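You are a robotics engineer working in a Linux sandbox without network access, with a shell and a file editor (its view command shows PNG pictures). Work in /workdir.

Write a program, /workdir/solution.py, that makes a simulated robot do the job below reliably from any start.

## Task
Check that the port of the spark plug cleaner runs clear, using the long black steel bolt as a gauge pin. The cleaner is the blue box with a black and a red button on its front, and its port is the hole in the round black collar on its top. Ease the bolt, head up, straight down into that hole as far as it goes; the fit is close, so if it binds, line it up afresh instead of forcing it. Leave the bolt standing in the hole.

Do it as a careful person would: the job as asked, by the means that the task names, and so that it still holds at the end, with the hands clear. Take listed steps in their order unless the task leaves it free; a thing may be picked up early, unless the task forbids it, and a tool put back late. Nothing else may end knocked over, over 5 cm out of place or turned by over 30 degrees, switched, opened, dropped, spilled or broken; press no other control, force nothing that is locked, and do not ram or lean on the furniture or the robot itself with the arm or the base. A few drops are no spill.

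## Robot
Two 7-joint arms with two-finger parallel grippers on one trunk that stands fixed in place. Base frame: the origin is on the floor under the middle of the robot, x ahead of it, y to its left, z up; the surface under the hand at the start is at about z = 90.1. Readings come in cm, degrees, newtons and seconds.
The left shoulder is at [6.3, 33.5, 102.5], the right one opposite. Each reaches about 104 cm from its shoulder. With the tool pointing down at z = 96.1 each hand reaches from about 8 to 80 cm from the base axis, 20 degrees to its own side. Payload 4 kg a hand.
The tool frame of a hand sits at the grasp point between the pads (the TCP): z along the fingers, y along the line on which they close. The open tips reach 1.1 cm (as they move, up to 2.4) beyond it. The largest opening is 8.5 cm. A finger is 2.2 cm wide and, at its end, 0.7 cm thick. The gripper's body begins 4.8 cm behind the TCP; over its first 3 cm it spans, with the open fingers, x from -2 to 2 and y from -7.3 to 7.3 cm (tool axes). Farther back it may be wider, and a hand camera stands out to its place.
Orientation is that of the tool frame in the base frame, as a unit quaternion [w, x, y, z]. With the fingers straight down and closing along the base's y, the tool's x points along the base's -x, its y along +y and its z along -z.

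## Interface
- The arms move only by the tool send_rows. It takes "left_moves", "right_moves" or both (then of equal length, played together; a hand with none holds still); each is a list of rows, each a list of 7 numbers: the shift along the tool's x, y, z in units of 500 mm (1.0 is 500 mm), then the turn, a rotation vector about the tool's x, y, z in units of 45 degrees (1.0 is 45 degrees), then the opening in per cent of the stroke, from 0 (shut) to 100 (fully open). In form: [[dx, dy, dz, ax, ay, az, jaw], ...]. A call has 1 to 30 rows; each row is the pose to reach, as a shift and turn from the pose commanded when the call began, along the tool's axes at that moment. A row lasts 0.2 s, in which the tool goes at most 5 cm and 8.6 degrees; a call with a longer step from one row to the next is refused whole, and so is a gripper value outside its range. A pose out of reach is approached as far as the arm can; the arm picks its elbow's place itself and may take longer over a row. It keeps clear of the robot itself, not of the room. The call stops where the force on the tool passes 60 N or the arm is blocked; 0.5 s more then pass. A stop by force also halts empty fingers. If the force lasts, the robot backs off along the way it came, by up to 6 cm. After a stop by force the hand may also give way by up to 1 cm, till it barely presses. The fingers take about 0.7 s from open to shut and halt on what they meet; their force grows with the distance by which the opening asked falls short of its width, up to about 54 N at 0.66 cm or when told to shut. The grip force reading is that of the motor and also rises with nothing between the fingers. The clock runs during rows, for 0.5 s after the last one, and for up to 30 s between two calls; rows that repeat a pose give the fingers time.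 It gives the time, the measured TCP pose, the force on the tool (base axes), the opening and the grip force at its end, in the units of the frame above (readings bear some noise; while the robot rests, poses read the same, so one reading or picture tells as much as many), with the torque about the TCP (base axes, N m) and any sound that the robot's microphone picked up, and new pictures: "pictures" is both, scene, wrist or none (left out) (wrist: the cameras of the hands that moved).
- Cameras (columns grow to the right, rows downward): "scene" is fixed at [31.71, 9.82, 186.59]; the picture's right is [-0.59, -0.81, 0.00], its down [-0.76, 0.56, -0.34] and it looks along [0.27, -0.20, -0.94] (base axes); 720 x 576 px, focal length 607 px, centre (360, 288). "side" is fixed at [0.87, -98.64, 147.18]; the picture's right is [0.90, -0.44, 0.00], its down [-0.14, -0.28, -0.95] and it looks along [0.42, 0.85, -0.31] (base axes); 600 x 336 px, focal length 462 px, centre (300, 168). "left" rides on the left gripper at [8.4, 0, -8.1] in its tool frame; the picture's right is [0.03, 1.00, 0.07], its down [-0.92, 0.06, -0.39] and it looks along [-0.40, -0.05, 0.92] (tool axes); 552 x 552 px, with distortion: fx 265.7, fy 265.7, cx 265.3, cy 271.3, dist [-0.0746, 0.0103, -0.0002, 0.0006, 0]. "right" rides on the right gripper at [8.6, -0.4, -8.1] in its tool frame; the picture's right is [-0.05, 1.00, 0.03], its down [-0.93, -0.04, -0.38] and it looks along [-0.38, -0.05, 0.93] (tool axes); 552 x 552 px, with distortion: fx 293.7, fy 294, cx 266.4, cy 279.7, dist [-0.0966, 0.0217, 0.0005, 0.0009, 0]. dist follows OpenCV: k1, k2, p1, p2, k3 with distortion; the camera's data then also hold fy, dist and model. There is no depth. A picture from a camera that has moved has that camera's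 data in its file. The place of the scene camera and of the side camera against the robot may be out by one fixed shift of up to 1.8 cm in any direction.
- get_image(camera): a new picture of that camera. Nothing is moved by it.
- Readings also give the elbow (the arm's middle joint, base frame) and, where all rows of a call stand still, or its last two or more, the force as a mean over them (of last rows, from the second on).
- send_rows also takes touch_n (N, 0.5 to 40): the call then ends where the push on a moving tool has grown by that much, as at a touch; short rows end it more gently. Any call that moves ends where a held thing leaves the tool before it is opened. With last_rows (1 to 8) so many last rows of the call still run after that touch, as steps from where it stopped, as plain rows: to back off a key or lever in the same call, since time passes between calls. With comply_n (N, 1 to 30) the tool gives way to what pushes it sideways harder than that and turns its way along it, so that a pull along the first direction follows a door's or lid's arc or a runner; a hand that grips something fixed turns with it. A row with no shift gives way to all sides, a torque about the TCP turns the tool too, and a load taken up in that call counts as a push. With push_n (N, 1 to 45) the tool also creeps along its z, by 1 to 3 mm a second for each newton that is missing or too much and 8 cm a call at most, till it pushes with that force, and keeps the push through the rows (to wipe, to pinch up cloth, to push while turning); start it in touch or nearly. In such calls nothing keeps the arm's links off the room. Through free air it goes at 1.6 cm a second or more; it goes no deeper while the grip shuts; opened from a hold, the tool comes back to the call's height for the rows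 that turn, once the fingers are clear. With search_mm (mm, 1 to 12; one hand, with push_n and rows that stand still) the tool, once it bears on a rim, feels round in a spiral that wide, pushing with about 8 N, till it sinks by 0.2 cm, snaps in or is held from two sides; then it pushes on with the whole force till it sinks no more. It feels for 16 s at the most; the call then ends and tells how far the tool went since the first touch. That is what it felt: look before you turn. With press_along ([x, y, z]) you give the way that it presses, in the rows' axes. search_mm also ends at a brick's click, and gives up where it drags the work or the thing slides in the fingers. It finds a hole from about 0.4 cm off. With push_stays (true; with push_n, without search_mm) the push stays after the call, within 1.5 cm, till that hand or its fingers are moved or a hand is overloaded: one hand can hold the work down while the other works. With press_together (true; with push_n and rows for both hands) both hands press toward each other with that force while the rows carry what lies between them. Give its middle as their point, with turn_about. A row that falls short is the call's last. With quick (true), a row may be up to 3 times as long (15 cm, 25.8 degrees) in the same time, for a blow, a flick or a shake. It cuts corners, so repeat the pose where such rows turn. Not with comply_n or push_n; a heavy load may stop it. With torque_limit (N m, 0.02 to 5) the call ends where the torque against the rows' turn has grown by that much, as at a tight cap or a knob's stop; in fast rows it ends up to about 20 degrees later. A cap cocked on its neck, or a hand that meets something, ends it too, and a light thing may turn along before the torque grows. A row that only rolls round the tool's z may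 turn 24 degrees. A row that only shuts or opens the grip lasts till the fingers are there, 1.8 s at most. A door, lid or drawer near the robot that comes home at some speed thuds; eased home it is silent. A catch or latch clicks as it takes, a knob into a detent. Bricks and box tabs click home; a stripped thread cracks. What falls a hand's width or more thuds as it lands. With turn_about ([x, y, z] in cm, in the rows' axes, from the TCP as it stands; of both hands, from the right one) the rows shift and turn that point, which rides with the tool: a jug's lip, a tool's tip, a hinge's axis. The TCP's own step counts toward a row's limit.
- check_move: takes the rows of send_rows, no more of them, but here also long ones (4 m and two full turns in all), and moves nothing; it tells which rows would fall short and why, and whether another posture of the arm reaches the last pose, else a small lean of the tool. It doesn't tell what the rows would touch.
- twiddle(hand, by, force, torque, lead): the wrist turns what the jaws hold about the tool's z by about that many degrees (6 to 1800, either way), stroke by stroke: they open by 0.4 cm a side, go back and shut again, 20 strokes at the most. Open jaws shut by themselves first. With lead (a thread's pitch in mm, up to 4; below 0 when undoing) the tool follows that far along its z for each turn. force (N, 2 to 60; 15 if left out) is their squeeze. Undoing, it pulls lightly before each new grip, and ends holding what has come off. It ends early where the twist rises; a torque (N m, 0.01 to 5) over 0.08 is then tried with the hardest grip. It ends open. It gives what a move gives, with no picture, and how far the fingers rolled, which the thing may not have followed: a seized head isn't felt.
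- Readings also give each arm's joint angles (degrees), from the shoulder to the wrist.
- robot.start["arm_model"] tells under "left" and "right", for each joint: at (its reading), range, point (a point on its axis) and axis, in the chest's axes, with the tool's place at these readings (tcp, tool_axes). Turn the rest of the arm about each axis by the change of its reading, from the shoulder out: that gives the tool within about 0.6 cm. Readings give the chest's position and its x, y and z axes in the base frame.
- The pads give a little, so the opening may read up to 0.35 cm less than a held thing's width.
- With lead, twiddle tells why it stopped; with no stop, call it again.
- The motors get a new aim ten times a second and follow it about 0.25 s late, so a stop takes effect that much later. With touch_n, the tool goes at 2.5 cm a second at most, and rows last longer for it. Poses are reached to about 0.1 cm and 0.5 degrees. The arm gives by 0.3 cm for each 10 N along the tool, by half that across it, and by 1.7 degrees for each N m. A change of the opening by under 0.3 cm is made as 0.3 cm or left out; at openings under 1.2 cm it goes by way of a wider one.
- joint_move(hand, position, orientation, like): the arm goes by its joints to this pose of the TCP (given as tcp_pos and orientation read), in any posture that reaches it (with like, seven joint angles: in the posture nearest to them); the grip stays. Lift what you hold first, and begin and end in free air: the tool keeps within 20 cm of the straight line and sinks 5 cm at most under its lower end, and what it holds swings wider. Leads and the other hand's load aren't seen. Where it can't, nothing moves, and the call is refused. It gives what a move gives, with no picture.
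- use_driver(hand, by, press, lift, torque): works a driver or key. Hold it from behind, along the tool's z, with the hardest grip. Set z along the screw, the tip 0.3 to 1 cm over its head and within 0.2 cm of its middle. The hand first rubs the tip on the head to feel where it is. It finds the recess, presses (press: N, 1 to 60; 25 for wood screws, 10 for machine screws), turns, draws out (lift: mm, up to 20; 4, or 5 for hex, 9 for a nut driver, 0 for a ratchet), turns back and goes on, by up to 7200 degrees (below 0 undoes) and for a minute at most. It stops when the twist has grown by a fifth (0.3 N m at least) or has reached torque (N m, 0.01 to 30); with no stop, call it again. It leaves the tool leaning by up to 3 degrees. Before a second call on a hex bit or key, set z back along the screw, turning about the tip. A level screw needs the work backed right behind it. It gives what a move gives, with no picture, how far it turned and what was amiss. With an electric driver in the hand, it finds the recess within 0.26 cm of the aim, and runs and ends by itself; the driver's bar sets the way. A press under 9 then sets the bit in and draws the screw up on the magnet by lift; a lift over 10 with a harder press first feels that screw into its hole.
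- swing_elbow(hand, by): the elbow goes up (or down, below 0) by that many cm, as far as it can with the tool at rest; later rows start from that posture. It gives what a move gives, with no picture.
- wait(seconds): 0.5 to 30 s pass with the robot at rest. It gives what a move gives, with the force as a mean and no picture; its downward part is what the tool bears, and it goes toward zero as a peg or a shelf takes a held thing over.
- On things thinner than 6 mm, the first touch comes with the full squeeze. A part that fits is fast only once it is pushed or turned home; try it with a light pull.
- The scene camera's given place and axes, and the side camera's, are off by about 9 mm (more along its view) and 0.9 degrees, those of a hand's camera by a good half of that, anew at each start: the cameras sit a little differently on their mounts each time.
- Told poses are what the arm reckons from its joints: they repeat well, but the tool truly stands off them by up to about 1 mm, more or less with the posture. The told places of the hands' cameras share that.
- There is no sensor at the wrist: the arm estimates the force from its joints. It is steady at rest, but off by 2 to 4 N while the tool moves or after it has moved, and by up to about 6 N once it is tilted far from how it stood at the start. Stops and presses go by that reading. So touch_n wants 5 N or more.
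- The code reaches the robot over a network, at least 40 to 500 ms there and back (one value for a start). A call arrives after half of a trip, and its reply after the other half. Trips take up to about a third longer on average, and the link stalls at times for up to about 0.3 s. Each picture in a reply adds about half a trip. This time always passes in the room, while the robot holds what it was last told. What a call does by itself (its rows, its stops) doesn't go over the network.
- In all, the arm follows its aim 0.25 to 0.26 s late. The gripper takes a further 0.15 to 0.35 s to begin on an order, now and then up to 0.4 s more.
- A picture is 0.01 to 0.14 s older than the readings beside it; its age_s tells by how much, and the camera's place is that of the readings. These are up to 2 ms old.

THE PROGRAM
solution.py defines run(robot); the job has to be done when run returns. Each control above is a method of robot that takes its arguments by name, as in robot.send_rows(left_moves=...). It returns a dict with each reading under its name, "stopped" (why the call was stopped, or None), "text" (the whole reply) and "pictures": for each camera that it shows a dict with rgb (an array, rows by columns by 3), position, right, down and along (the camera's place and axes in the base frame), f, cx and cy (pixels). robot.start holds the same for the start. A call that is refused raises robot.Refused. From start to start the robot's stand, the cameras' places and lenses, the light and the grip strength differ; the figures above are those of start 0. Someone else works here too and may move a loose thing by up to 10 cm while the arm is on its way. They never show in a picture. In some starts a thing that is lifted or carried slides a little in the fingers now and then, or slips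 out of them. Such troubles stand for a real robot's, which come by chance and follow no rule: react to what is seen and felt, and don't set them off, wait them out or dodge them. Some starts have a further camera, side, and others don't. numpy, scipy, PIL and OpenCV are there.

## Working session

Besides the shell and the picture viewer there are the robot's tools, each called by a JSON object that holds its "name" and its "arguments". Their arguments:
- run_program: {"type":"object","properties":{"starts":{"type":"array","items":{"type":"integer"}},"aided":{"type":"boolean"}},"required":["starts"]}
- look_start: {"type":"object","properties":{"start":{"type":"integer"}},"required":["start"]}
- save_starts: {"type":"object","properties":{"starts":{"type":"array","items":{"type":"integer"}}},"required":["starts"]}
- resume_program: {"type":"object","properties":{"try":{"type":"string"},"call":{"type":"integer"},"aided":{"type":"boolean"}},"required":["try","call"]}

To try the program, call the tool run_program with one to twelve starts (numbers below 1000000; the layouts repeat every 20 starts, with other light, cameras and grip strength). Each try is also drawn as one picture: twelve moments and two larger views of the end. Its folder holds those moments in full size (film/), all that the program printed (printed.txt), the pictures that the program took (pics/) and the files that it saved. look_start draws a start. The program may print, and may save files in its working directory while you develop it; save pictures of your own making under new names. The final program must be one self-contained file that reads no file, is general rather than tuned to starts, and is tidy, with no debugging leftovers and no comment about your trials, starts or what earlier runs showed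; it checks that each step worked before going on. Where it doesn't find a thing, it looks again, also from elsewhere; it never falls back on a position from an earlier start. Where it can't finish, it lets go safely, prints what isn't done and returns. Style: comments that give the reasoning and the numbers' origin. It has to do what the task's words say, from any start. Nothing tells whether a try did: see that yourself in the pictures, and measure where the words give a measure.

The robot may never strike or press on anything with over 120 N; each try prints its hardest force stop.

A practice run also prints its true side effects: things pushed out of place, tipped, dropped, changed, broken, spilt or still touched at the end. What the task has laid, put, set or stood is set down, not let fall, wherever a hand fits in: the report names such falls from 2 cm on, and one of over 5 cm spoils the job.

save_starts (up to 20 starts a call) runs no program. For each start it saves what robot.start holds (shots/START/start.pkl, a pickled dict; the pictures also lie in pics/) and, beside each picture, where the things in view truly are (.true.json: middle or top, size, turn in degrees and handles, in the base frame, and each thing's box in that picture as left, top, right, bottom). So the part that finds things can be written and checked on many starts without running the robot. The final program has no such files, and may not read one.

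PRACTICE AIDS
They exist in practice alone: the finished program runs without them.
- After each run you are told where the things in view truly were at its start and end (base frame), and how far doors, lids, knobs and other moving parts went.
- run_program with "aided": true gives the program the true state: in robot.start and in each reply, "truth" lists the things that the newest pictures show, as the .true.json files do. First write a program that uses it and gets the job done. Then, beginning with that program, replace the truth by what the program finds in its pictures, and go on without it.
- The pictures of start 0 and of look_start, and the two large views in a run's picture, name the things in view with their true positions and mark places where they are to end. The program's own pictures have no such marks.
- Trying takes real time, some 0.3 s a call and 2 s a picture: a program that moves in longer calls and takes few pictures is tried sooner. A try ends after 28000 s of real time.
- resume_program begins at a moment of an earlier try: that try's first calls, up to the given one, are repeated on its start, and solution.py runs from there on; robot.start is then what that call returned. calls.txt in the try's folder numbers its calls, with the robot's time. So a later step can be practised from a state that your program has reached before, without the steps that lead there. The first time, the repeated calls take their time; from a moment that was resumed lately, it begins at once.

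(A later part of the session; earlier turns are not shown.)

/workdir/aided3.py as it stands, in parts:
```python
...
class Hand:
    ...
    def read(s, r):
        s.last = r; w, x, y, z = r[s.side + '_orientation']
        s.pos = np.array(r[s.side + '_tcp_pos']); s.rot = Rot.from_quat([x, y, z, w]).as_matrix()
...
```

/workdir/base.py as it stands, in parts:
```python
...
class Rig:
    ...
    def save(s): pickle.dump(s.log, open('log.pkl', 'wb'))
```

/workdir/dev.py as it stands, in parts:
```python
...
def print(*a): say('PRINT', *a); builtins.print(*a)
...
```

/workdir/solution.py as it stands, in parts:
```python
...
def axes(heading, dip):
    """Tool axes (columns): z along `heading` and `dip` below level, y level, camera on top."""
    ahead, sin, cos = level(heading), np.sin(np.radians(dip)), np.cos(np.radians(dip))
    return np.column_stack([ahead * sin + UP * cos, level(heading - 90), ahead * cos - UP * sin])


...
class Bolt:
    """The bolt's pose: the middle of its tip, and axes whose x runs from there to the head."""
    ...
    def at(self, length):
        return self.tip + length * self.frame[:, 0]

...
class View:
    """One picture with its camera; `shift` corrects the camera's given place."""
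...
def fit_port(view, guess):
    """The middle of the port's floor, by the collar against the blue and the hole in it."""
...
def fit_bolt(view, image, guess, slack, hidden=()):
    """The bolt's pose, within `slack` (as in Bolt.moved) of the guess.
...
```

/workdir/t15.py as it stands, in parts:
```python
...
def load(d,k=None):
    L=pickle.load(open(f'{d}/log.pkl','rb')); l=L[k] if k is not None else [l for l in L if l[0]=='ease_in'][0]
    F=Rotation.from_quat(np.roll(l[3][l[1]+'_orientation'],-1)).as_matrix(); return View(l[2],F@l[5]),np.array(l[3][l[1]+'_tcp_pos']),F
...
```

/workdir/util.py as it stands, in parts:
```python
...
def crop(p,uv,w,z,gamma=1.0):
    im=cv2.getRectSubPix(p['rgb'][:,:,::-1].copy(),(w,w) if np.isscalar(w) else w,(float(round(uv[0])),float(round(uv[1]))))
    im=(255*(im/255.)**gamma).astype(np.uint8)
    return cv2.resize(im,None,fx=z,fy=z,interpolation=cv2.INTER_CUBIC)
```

```bash
cd /workdir && sed -n 420,797p solution.py
```

```text
    def go(self, target=None, heading=None, dip=None, jaw=None, point=(0, 0, 0), creep=None):
        """Takes `point` (tool frame) in a straight line to `target`; what is left out stays.

        With `creep` (cm a second) it ends at a touch, and returns whether there was one.
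        """
        start = np.r_[self.position + self.frame @ point, angles(self.frame)]
        end = np.r_[start[:3] if target is None else target,
                    start[3] if heading is None else heading, start[4] if dip is None else dip]
        start[3], end[3] = self.unwound(start[3], start[:3]), self.unwound(end[3], end[:3])
        self.jaw = self.jaw if jaw is None else jaw
        # A row lasts 0.2 s and may go 5 cm and 8.6 degrees.
        count = 1 + int(max(np.linalg.norm((end - start)[:3]) / (0.2 * creep if creep else 3.5),
                            np.linalg.norm((end - start)[3:]) / 7))
        poses = []
        for q in np.linspace(start, end, count + 1)[1:]:
            frame = self.frame if heading is None and dip is None else axes(*q[3:])
            poses.append((q[:3] - frame @ point, frame))
        for first in range(0, count, 30):
            stretch = poses[first:first + 30]
            rows = [np.r_[self.frame.T @ (tcp - self.position) / 50,
                          Rotation.from_matrix(self.frame.T @ frame).as_rotvec(degrees=True) / 45,
                          self.jaw].tolist() for tcp, frame in stretch]
            reply = self.robot.send_rows(**{self.side + "_moves": rows},
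                                         **({"touch_n": TOUCH} if creep else {}))
            self.note(reply)
            if reply["stopped"]:
                if creep and "as was asked" in reply["stopped"]:
                    return True
                raise Setback(reply["stopped"])
            if np.linalg.norm(stretch[-1][0] - self.position) > 1.5:
                raise Setback(f"the {self.side} arm fell short of its aim")
        return False

    def swing_to(self, target, dip):
        """Goes by the joints to the plain posture: elbow up, the whole arm in one upright plane.

        From there the wrist bends straight through between pointing down and level; from a
        twisted posture it would wind itself up against a joint's stop.
        """
        bearing = self.bearing(target)
        orientation = np.roll(Rotation.from_matrix(axes(bearing, dip)).as_quat(), 1)
        reply = self.robot.joint_move(
            hand=self.side, position=target.tolist(), orientation=orientation.tolist(),
            like=[float(-self.sign * bearing), 30, 0, 90, 0, 2 * dip - 80, 0])
        self.note(reply)
        if reply["stopped"]:
            raise Setback(reply["stopped"])

    def park(self):
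        self.swing_to(self.home, 90)


# ---------------------------------------------------------------------------- the job

class Job:
    """The steps of the job, and what they have found out."""

    def __init__(self, robot):
        self.robot = robot
        self.hands = [Hand(robot, "left"), Hand(robot, "right")]
        self.hand = None  # the one at work; the other is parked
        self.bench = NOMINAL_BENCH
        self.port = self.heading = None
        self.held = None  # the bolt in the tool frame

    def before_port(self, back, height):
        return self.port - back * level(self.heading) + height * UP

    def open_bench(self, centre, reach):
        """Places round the centre that lie on the bench and a hand's breadth from the machines."""
        places = square([*centre[:2], self.bench], reach)
        back = (self.port - places) @ level(self.heading)
        return places[(back > 17) & (back < 60)]

    def free_spot(self):
        """Where the bolt can be stood: on the bare strip of bench 43 cm before the port."""
        ahead = (self.before_port(43, 0) - self.hand.shoulder) @ level(self.heading)
        turn = np.degrees(np.arccos(np.clip(ahead / LEVEL_REACH, 0.4, 1)))
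        return (self.hand.shoulder + self.bench * UP
                + LEVEL_REACH * level(self.heading - self.hand.sign * turn))

    def search(self, name, find):
        """Tries find(view) on the scene camera, then on each hand's from over the bench."""
        view = View(self.robot.get_image(camera="scene")["pictures"]["scene"])
        found = find(view)
        for dip, hand in itertools.product((45, 70), self.hands):
            if found is not None:
                break
            hand.swing_to(np.array([50, 10 * hand.sign, self.bench + 28]), dip)
            view = hand.look()
            found = find(view)
            hand.park()
        if found is None:
            raise Setback(f"no camera shows {name}")
        return found, view

    def find_cleaner(self):
        tops = square([75, 0, self.bench + BOX_HEIGHT], 40)  # all that the arms can reach
        self.port, view = self.search("the cleaner's port", lambda view: find_port(view, tops))
        self.heading = cleaner_heading(view, self.port)

    def calibrate_camera(self):
        """Looks at the open pads; at a dip of 40 degrees the bench right below is behind them."""
        hand, spot = self.hand, self.free_spot()
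        hand.camera_shift = np.zeros(3)
        for turn in (0, 8, 16):
            bearing = hand.bearing(spot) + turn * hand.sign
            hand.swing_to(hand.shoulder + LEVEL_REACH * level(bearing) + (self.bench + 18) * UP, 40)
            hand.go(jaw=OPEN)
            shift = best_of([fit_camera(hand.look(), hand.position, hand.frame, hand.width)])
            if shift is not None:
                hand.camera_shift = shift
                return
        raise Setback(f"the {hand.side} camera doesn't show its fingers")

    def survey_port(self):
        """Measures the port with the empty hand, on the way that the bolt will take."""
        hand, sightings = self.hand, []
        hand.swing_to(self.free_spot() + 20 * UP, 0)
        hand.go(self.before_port(20, 11), self.heading, 0)
        rough = find_port(hand.look(), square(self.port, 8))
        if rough is not None:
            self.port = rough
            # Close to where the bolt's tip will be in the picture, and from either side.
            for aside in (3.5, -3.5):
                hand.go(self.before_port(6, 11) + aside * level(self.heading + 90))
                sightings.append(fit_port(hand.look(), rough))
        ports = [port for port, quality in sightings if quality >= GOOD_FIT]
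        if not ports:
            raise Setback(f"the {hand.side} camera doesn't show the port")
        self.port = hand.port = np.mean(ports, axis=0)
        self.bench = self.port[2] - BOX_HEIGHT
        self.back_away()

    def back_away(self):
        """Leaves the cleaner, level and over all that stands on it, and unbends the wrist."""
        hand, clear = self.hand, self.before_port(20, 11)
        hand.go(np.r_[hand.position[:2], clear[2]])
        hand.go(clear)
        spot = self.free_spot()
        hand.go(spot + 20 * UP, hand.bearing(spot), 0)

    def grasp_pose(self, bolt):
        """TCP, heading and dip that take the shank near the bolt's balance, camera to the head."""
        balance = bolt.at(6.3)
        bearing = self.hand.bearing(balance)
        if bolt.upright:
            return balance - 1.0 * axes(bearing, 30)[:, 2], bearing, 30
        heading = np.clip(self.hand.unwound(angles(bolt.frame)[0], balance),
                          bearing - 165, bearing + 165)
        # Leaning 4 degrees toward the head keeps the wrist off the bench once the bolt stands.
        return balance + (FINGER_REACH - LYING_HEIGHT) * UP, heading, 94

    def close_in(self, bolt):
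        """Sets the fingers round the bolt, looking all the way, since it may get moved.

        Returns the bolt as last seen, or None if it is no longer where it was.
        """
        hand = self.hand
        for gap in (7, 2.2):  # at 2.2 cm the fingertips are still clear of the head
            tcp, heading, dip = self.grasp_pose(bolt)
            hand.go(tcp - gap * axes(heading, dip)[:, 2], heading, dip, AJAR)
            view = hand.look()
            bolt = best_of([fit_bolt(view, view.grey, bolt, (0.7, 0.7, 0.6, 1.5, 3))])
            if bolt is None:
                return None
        tcp, heading, dip = self.grasp_pose(bolt)
        if bolt.upright:
            hand.go(tcp, heading, dip)
            return bolt
        # The shank's middle is so low that the fingertips must all but touch the bench.
        if hand.go(tcp - UP, heading, dip, creep=1.2) and hand.position[2] > tcp[2] + 0.7:
            return None
        hand.go(hand.position + 0.2 * UP)
        return bolt

    def pick_up(self, bolt):
        hand = self.hand
        for _ in range(4):
            # The camera is then 22 cm over the bolt, and takes in the 10 cm that it may move.
            place = bolt.at(BOLT_LENGTH / 2)
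            hand.swing_to(place - 3 * level(hand.bearing(place)) + 13 * UP, 75)
            bolt = find_bolt(hand.look(), self.open_bench(place, 16))
            if bolt is None:
                raise Setback("the bolt isn't where it was seen")
            if hand.distance(self.grasp_pose(bolt)[0]) > DOWNWARD_REACH:
                raise Setback(f"the bolt is out of the {hand.side} hand's reach")
            reached = self.close_in(bolt)
            if reached is not None:
                hand.go(jaw=HOLD)
                self.held = hand.to_tool(reached)
                if hand.holding:
                    hand.go(hand.position + 1.6 * UP)
                    return
                hand.go(jaw=AJAR)
            hand.go(hand.position - 7 * hand.frame[:, 2])
        raise Setback("the fingers didn't get the bolt")

    def check_hold(self):
        if not self.hand.holding:
            raise Setback(f"the bolt has slipped: the jaws read {self.hand.width} cm")

    def measure_held(self, slide, swing, against_blue=False):
        """Sees how far the bolt has slid and swung; the pads leave it no play along their y.

        With no swing, or with the tip out of sight, it goes by the head and keeps the lean.
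        """
        self.check_hold()
        hand = self.hand
        view = hand.look()
        # A camera that sits far back on its bracket has the palm before the tip's near side.
        palm, tip = view.project(
            hand.position + np.array([PALM_EDGE, self.held.tip - [0, 0, 1]]) @ hand.frame.T)
        leans, bare = ((swing, 2), 3.5) if swing and tip[1] < palm[1] else ((0.1, 0.1), 0)
        bolt = best_of([fit_bolt(view, view.blue if against_blue else view.grey,
                                 hand.to_base(self.held), (slide, 0.2, 0.6, *leans),
                                 hidden=(bare, SHANK_LENGTH))])
        if bolt is None:
            raise Setback("the bolt doesn't sit in the fingers as it should")
        self.held = hand.to_tool(bolt)
        return bolt

    def plumb_dip(self):
        """The dip of the hand at which the held bolt hangs straight down."""
        return np.degrees(np.arctan2(-self.held.frame[2, 0], self.held.frame[0, 0]))

    def release(self, foot, opening):
        """Lets go of the bolt that stands at `foot`, without giving it a push."""
        hand = self.hand
        hand.go(jaw=LOOSE)
        # A pad that bore the head would carry it aside, so the pads first sink 0.7 cm under it.
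        hand.go(np.r_[hand.position[:2], min(hand.position[2], foot[2] - DEEP_GRIP[0] - 0.4)])
        hand.go(jaw=opening)

    def stand_and_regrip(self):
        """Trades the fingertip grip for a deep one, with the pads just under the head."""
        hand, spot = self.hand, self.free_spot()
        bearing = hand.bearing(spot)
        self.check_hold()
        # The closing pads have brought the bolt into the plane between them.
        self.held = Bolt(self.held.tip * [1, 0, 1],
                         Rotation.from_euler("y", self.plumb_dip(), degrees=True).as_matrix())
        # The tip stays low all the way, so that a bolt that slips can't fall far.
        hand.go(np.r_[spot[:2], hand.position[2]], bearing)
        self.check_hold()
        hand.go(spot + 2.3 * UP, dip=self.plumb_dip(), point=self.held.tip)
        self.measure_held(slide=1.0, swing=20)
        # The level wrist's underside is 6.2 cm below the TCP and has to clear the bench by 0.6;
        # six degrees of dip lift it by a centimetre.
        dip = max(self.plumb_dip(), 6 * (6.2 + 0.6 + self.held.tip[0]), 0)
        hand.go(spot + UP, dip=dip, point=self.held.tip)
        hand.go(hand.position - 1.8 * UP, creep=0.7)
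        foot = self.measure_held(slide=1.0, swing=5).tip
        self.release(foot, AJAR)
        hand.go(foot, dip=0, point=DEEP_GRIP)
        hand.go(jaw=HOLD)
        self.held = Bolt(DEEP_GRIP, np.eye(3))
        self.check_hold()

    def ease_in(self):
        """Lowers the bolt till it rests on the port's floor; lines it up afresh if it binds."""
        hand = self.hand
        self.port = hand.port
        clear = self.before_port(20, 11)  # the tip then passes 1.5 cm over the collar's height
        hand.go(np.r_[(hand.position + 5 * level(self.heading))[:2], clear[2]])
        hand.go(clear, self.heading, 0)
        # Twice as measured, then a play's width off in each direction.
        for nudge in np.vstack([np.zeros((2, 3)), ring(HOLE_RADIUS - SHANK_RADIUS, 0, 4)]):
            # From 6 cm before the port, the camera has blue behind both the head and the tip.
            hand.go(self.before_port(6, 11), self.heading, 0)
            self.measure_held(slide=0.8, swing=4, against_blue=True)
            floor, tip = self.port + nudge, self.held.tip
            # Below -2 degrees the wrist would meet the box, above 10 the camera the shield.
            dip = np.clip(self.plumb_dip(), -2, 10)
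            hand.go(floor + (COLLAR_HEIGHT + 1.2) * UP, self.heading, dip, point=tip)
            for _ in range(3):
                hand.go(floor + (COLLAR_HEIGHT + 0.7) * UP, point=tip)
                if np.linalg.norm((hand.to_base(self.held).tip - floor)[:2]) < 0.05:
                    break
            hand.go(hand.position - (COLLAR_HEIGHT + 1.3) * UP, creep=0.6)
            # The head tells the depth, even if the shank has slid in the fingers.
            bolt = self.measure_held(slide=1.0, swing=0, against_blue=True)
            if bolt.tip[2] < floor[2] + 0.6:  # the two heights are good to 0.3 cm each
                return
            print("The bolt stopped short of the port's floor; lining it up afresh.")
            hand.go(np.r_[hand.position[:2], clear[2]])
        hand.port = None
        raise Setback("the bolt binds in the port")

    def see_in_port(self):
        """The bolt, if it is seen in the port: upright, or else tipped against the hole's rim."""
        view = self.hand.look()

        def fit_leaning(lean):
            frame = Rotation.from_rotvec(lean, degrees=True).as_matrix() @ axes(self.heading, 0)
            return fit_bolt(view, view.blue, Bolt(self.port, frame), (0.4, 0.7, 0.7, 4, 4), (0, 4))

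        return (best_of([fit_leaning(np.zeros(3))])
                or best_of([fit_leaning(lean) for lean in ring(18, 0, 16)]))

    def leave_standing(self):
        """Lets go, rights the bolt if it tips over in the hole, and draws straight back."""
        hand, ahead = self.hand, level(self.heading)
        self.release(self.port, WIDE)
        middle = hand.position
        for _ in range(3):
            bolt = self.see_in_port()
            # On its flat tip the bolt stands by itself up to 5 degrees: 0.8 cm at the head.
            if bolt is None or np.linalg.norm((bolt.at(SHANK_LENGTH) - self.port)[:2]) < 0.8:
                break
            # The closing pads right it sideways; fore and aft, the hand has to fetch it.
            hand.go(middle + (bolt.at(-DEEP_GRIP[0]) - self.port) @ ahead * ahead)
            hand.go(jaw=HOLD)
            hand.go(middle)
            self.release(self.port, WIDE)
        for back in (9, 5):
            hand.go(hand.position - back * ahead)
            if self.see_in_port() is not None:
                return
        raise Setback("the bolt isn't seen standing in the port")

    def withdraw(self):
        """Takes the hand at work back to its side, setting down first what it still holds."""
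        hand = self.hand
        if hand is None or np.linalg.norm(hand.position - hand.home) < 1:
            return
        if hand.jaw != HOLD or hand.width < HELD_WIDTHS[0]:
            hand.go(jaw=max(hand.jaw, AJAR))
        if angles(hand.frame)[1] < 20 and (self.port - hand.position) @ level(self.heading) < 30:
            self.back_away()
        if hand.jaw == HOLD:
            below = np.r_[hand.position[:2], self.bench]
            hand.go(below + 1.5 * UP, creep=1.2)
            self.release(below, AJAR)
        # Back till the fingertips are past the bolt, and up till the swing can't sink onto it.
        # At that height a hand that points down reaches only 60 cm from its shoulder.
        hand.go(hand.position - 3 * hand.frame[:, 2])
        out = min(hand.distance(hand.position), 58) * level(hand.bearing(hand.position))
        hand.go(hand.shoulder + out + (self.bench + 20) * UP)
        hand.park()

    def attempt(self):
        if self.port is None:
            self.find_cleaner()
        places = self.open_bench(self.before_port(37, 0), 40)  # the bench between the two arms
        bolt, _ = self.search("the bolt", lambda view: find_bolt(view, places))
        # A hand that has begun carries on; 4 cm cover this first look and the way to the grip.
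        middle = bolt.at(BOLT_LENGTH / 2)
        if self.hand is None or self.hand.distance(middle) > DOWNWARD_REACH - 4:
            self.hand = min(self.hands, key=lambda hand: hand.distance(middle))
        if self.hand.port is None:
            self.calibrate_camera()
            self.survey_port()
        self.pick_up(bolt)
        self.stand_and_regrip()
        self.ease_in()
        self.leave_standing()


def run(robot):
    job, done = Job(robot), False
    try:
        for hand in job.hands:
            hand.park()
        for _ in range(ATTEMPTS):
            try:
                job.attempt()
                done = True
            except (Setback, robot.Refused) as setback:
                print(f"Setback: {setback}.")
            job.withdraw()
            if done:
                break
    except (Setback, robot.Refused) as error:
        print(f"The arms can't go on: {error}.")
    print("The port runs clear: the bolt stands in it, head up, as deep as it goes." if done
          else "Not done: the bolt doesn't stand in the port, so the port isn't checked.")
```

```bash
cd /workdir && cat > /tmp/verify.py <<'EOF'
import sys, glob, json, numpy as np
sys.path.insert(0,'/workdir')
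sys.dont_write_bytecode=True
from PIL import Image
from solution import *
T={1012:([81.2,9.7,98.4],6),1013:([87.1,-3.3,98.1],-4),1016:([81.6,-6.1,99.0],-6),1018:([85.3,-4.6,98.1],-4),1019:([85.3,-10.0,98.6],-5)}
M=Image.new('RGB',(5*400,320+400))
for i,(n,(port,h)) in enumerate(T.items()):
    d=f'/workdir/runs/018_start{n}'
    fs=sorted(glob.glob(d+'/pics/*_left.png')+glob.glob(d+'/pics/*_right.png'))
    f=fs[-1]
    j=json.load(open(f[:-4]+'.json')); j['rgb']=np.array(Image.open(f).convert('RGB'))
    v=View(j)
    p,g=fit_port(v,np.array(port))
    b,q=fit_bolt(v,v.blue,Bolt(p,axes(h,0)),(2.2,.7,.7,4,4),(0,4))
    print(n,f.split('/')[-1],p.round(2),round(g,2),round(q,2),(b.at(9.9)-p).round(2))
    print('   ',open(d+'/printed.txt').read().strip().replace('\n',' | '))
    M.paste(Image.open(d+'/film.png').crop((70,600,570,1000)).resize((400,320)),(i*400,0))
    M.paste(Image.open(f).resize((400,400)),(i*400,320))
M.save('/tmp/verify_end.png')
EOF
python3 /tmp/verify.py
```

```text
1012 079_left.png [80.74  8.79 98.66] 0.88 0.98 [0.01 0.   9.95]
    The port runs clear: the bolt stands in it, head up, as deep as it goes.
1013 132_right.png [87.97 -3.74 97.51] 0.89 1.0 [ 0.35 -0.11  9.83]
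    Setback: stopped in row 7 (right hand): the held thing left the tool; the commanded pose is now the measured one. | Setback: stopped in row 10 (right hand): the held thing left the tool; the commanded pose is now the measured one. | Setback: stopped in row 5 (right hand): the held thing left the tool; the commanded pose is now the measured one. | The port runs clear: the bolt stands in it, head up, as deep as it goes.
1016 065_right.png [81.73 -6.1  99.11] 0.88 1.0 [0.23 0.04 9.84]
    The port runs clear: the bolt stands in it, head up, as deep as it goes.
1018 066_right.png [84.94 -4.65 98.64] 0.89 0.98 [-0.12  0.04  9.95]
    The port runs clear: the bolt stands in it, head up, as deep as it goes.
1019 068_right.png [ 85.82 -10.2   98.96] 0.88 1.0 [-0.17  0.17  9.97]
    The port runs clear: the bolt stands in it, head up, as deep as it goes.
```

View /tmp/verify_end.png

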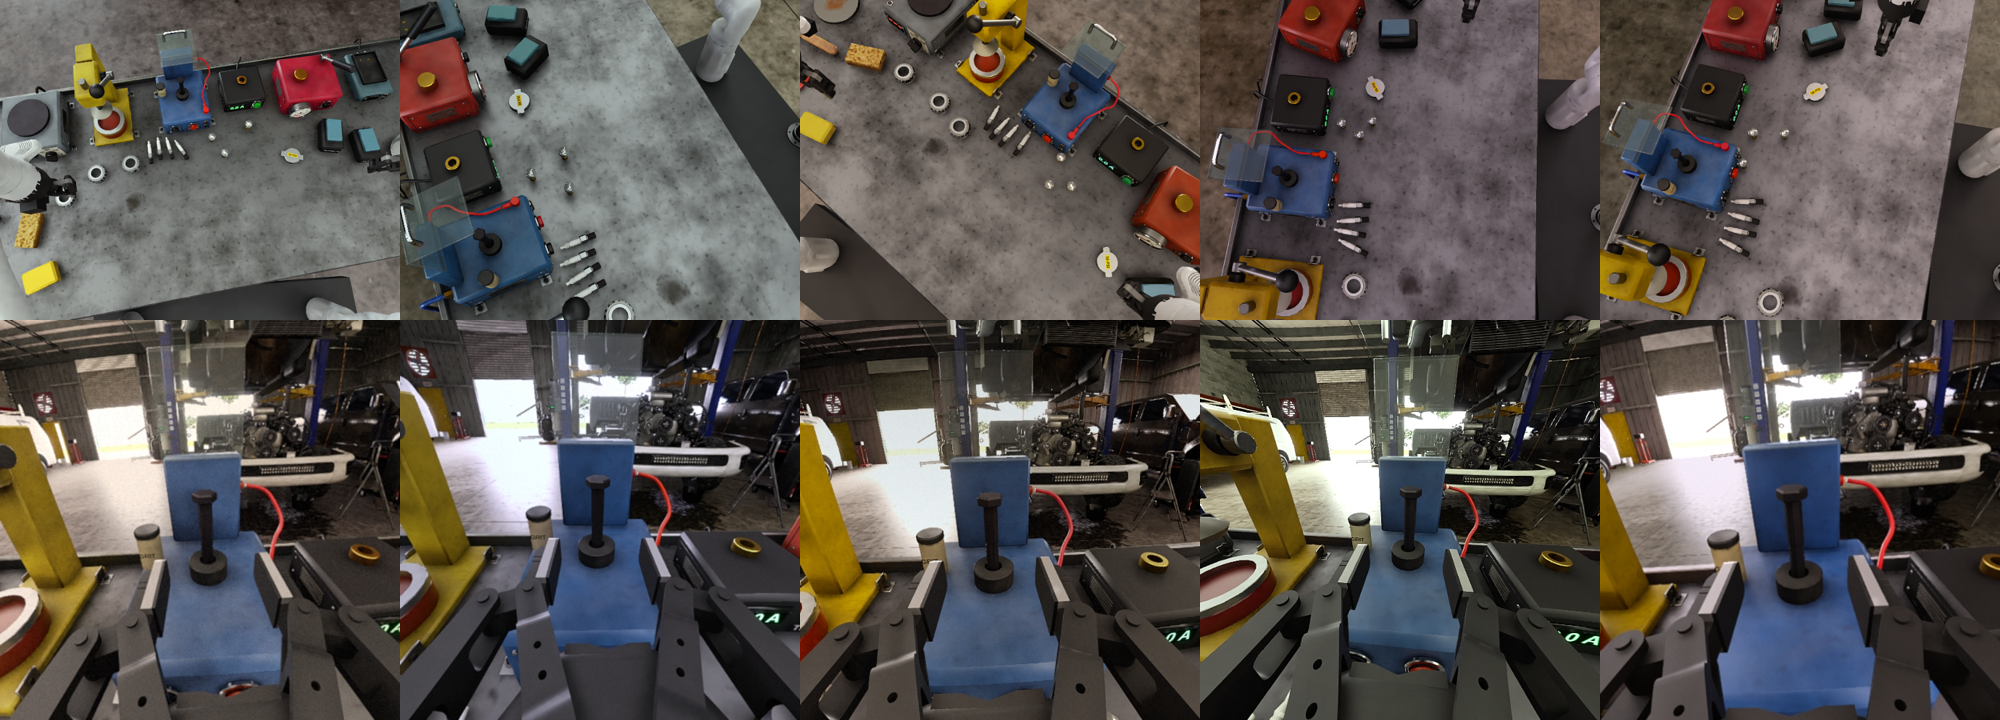

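```bash
cd /workdir && for d in runs/017_start10* runs/018_start10*; do echo "$d slips=$(grep -c 'held thing left\|has slipped' $d/printed.txt) setbacks=$(grep -c Setback $d/printed.txt) $(cmp -s $d/solution.py solution.py && echo samefile) $(tail -1 $d/printed.txt | cut -c1-30)"; done
```

```text
runs/017_start1000 slips=5 setbacks=5 samefile The port runs clear: the bolt 
runs/017_start1001 slips=0 setbacks=0 samefile The port runs clear: the bolt 
runs/017_start1002 slips=2 setbacks=2 samefile The port runs clear: the bolt 
runs/017_start1003 slips=1 setbacks=1 samefile The port runs clear: the bolt 
runs/017_start1004 slips=0 setbacks=0 samefile The port runs clear: the bolt 
runs/017_start1005 slips=0 setbacks=0 samefile The port runs clear: the bolt 
runs/017_start1006 slips=0 setbacks=0 samefile The port runs clear: the bolt 
runs/017_start1007 slips=1 setbacks=1 samefile The port runs clear: the bolt 
runs/017_start1008 slips=0 setbacks=0 samefile The port runs clear: the bolt 
runs/017_start1009 slips=3 setbacks=3 samefile The port runs clear: the bolt 
runs/018_start1010 slips=0 setbacks=0 samefile The port runs clear: the bolt 
runs/018_start1011 slips=1 setbacks=1 samefile The port runs clear: the bolt 
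runs/018_start1012 slips=0 setbacks=0 samefile The port runs clear: the bolt 
runs/018_start1013 slips=3 setbacks=3 samefile The port runs clear: the bolt 
runs/018_start1014 slips=0 setbacks=0 samefile The port runs clear: the bolt 
runs/018_start1015 slips=0 setbacks=0 samefile The port runs clear: the bolt 
runs/018_start1016 slips=0 setbacks=0 samefile The port runs clear: the bolt 
runs/018_start1017 slips=0 setbacks=0 samefile The port runs clear: the bolt 
runs/018_start1018 slips=0 setbacks=0 samefile The port runs clear: the bolt 
runs/018_start1019 slips=0 setbacks=0 samefile The port runs clear: the bolt 
```

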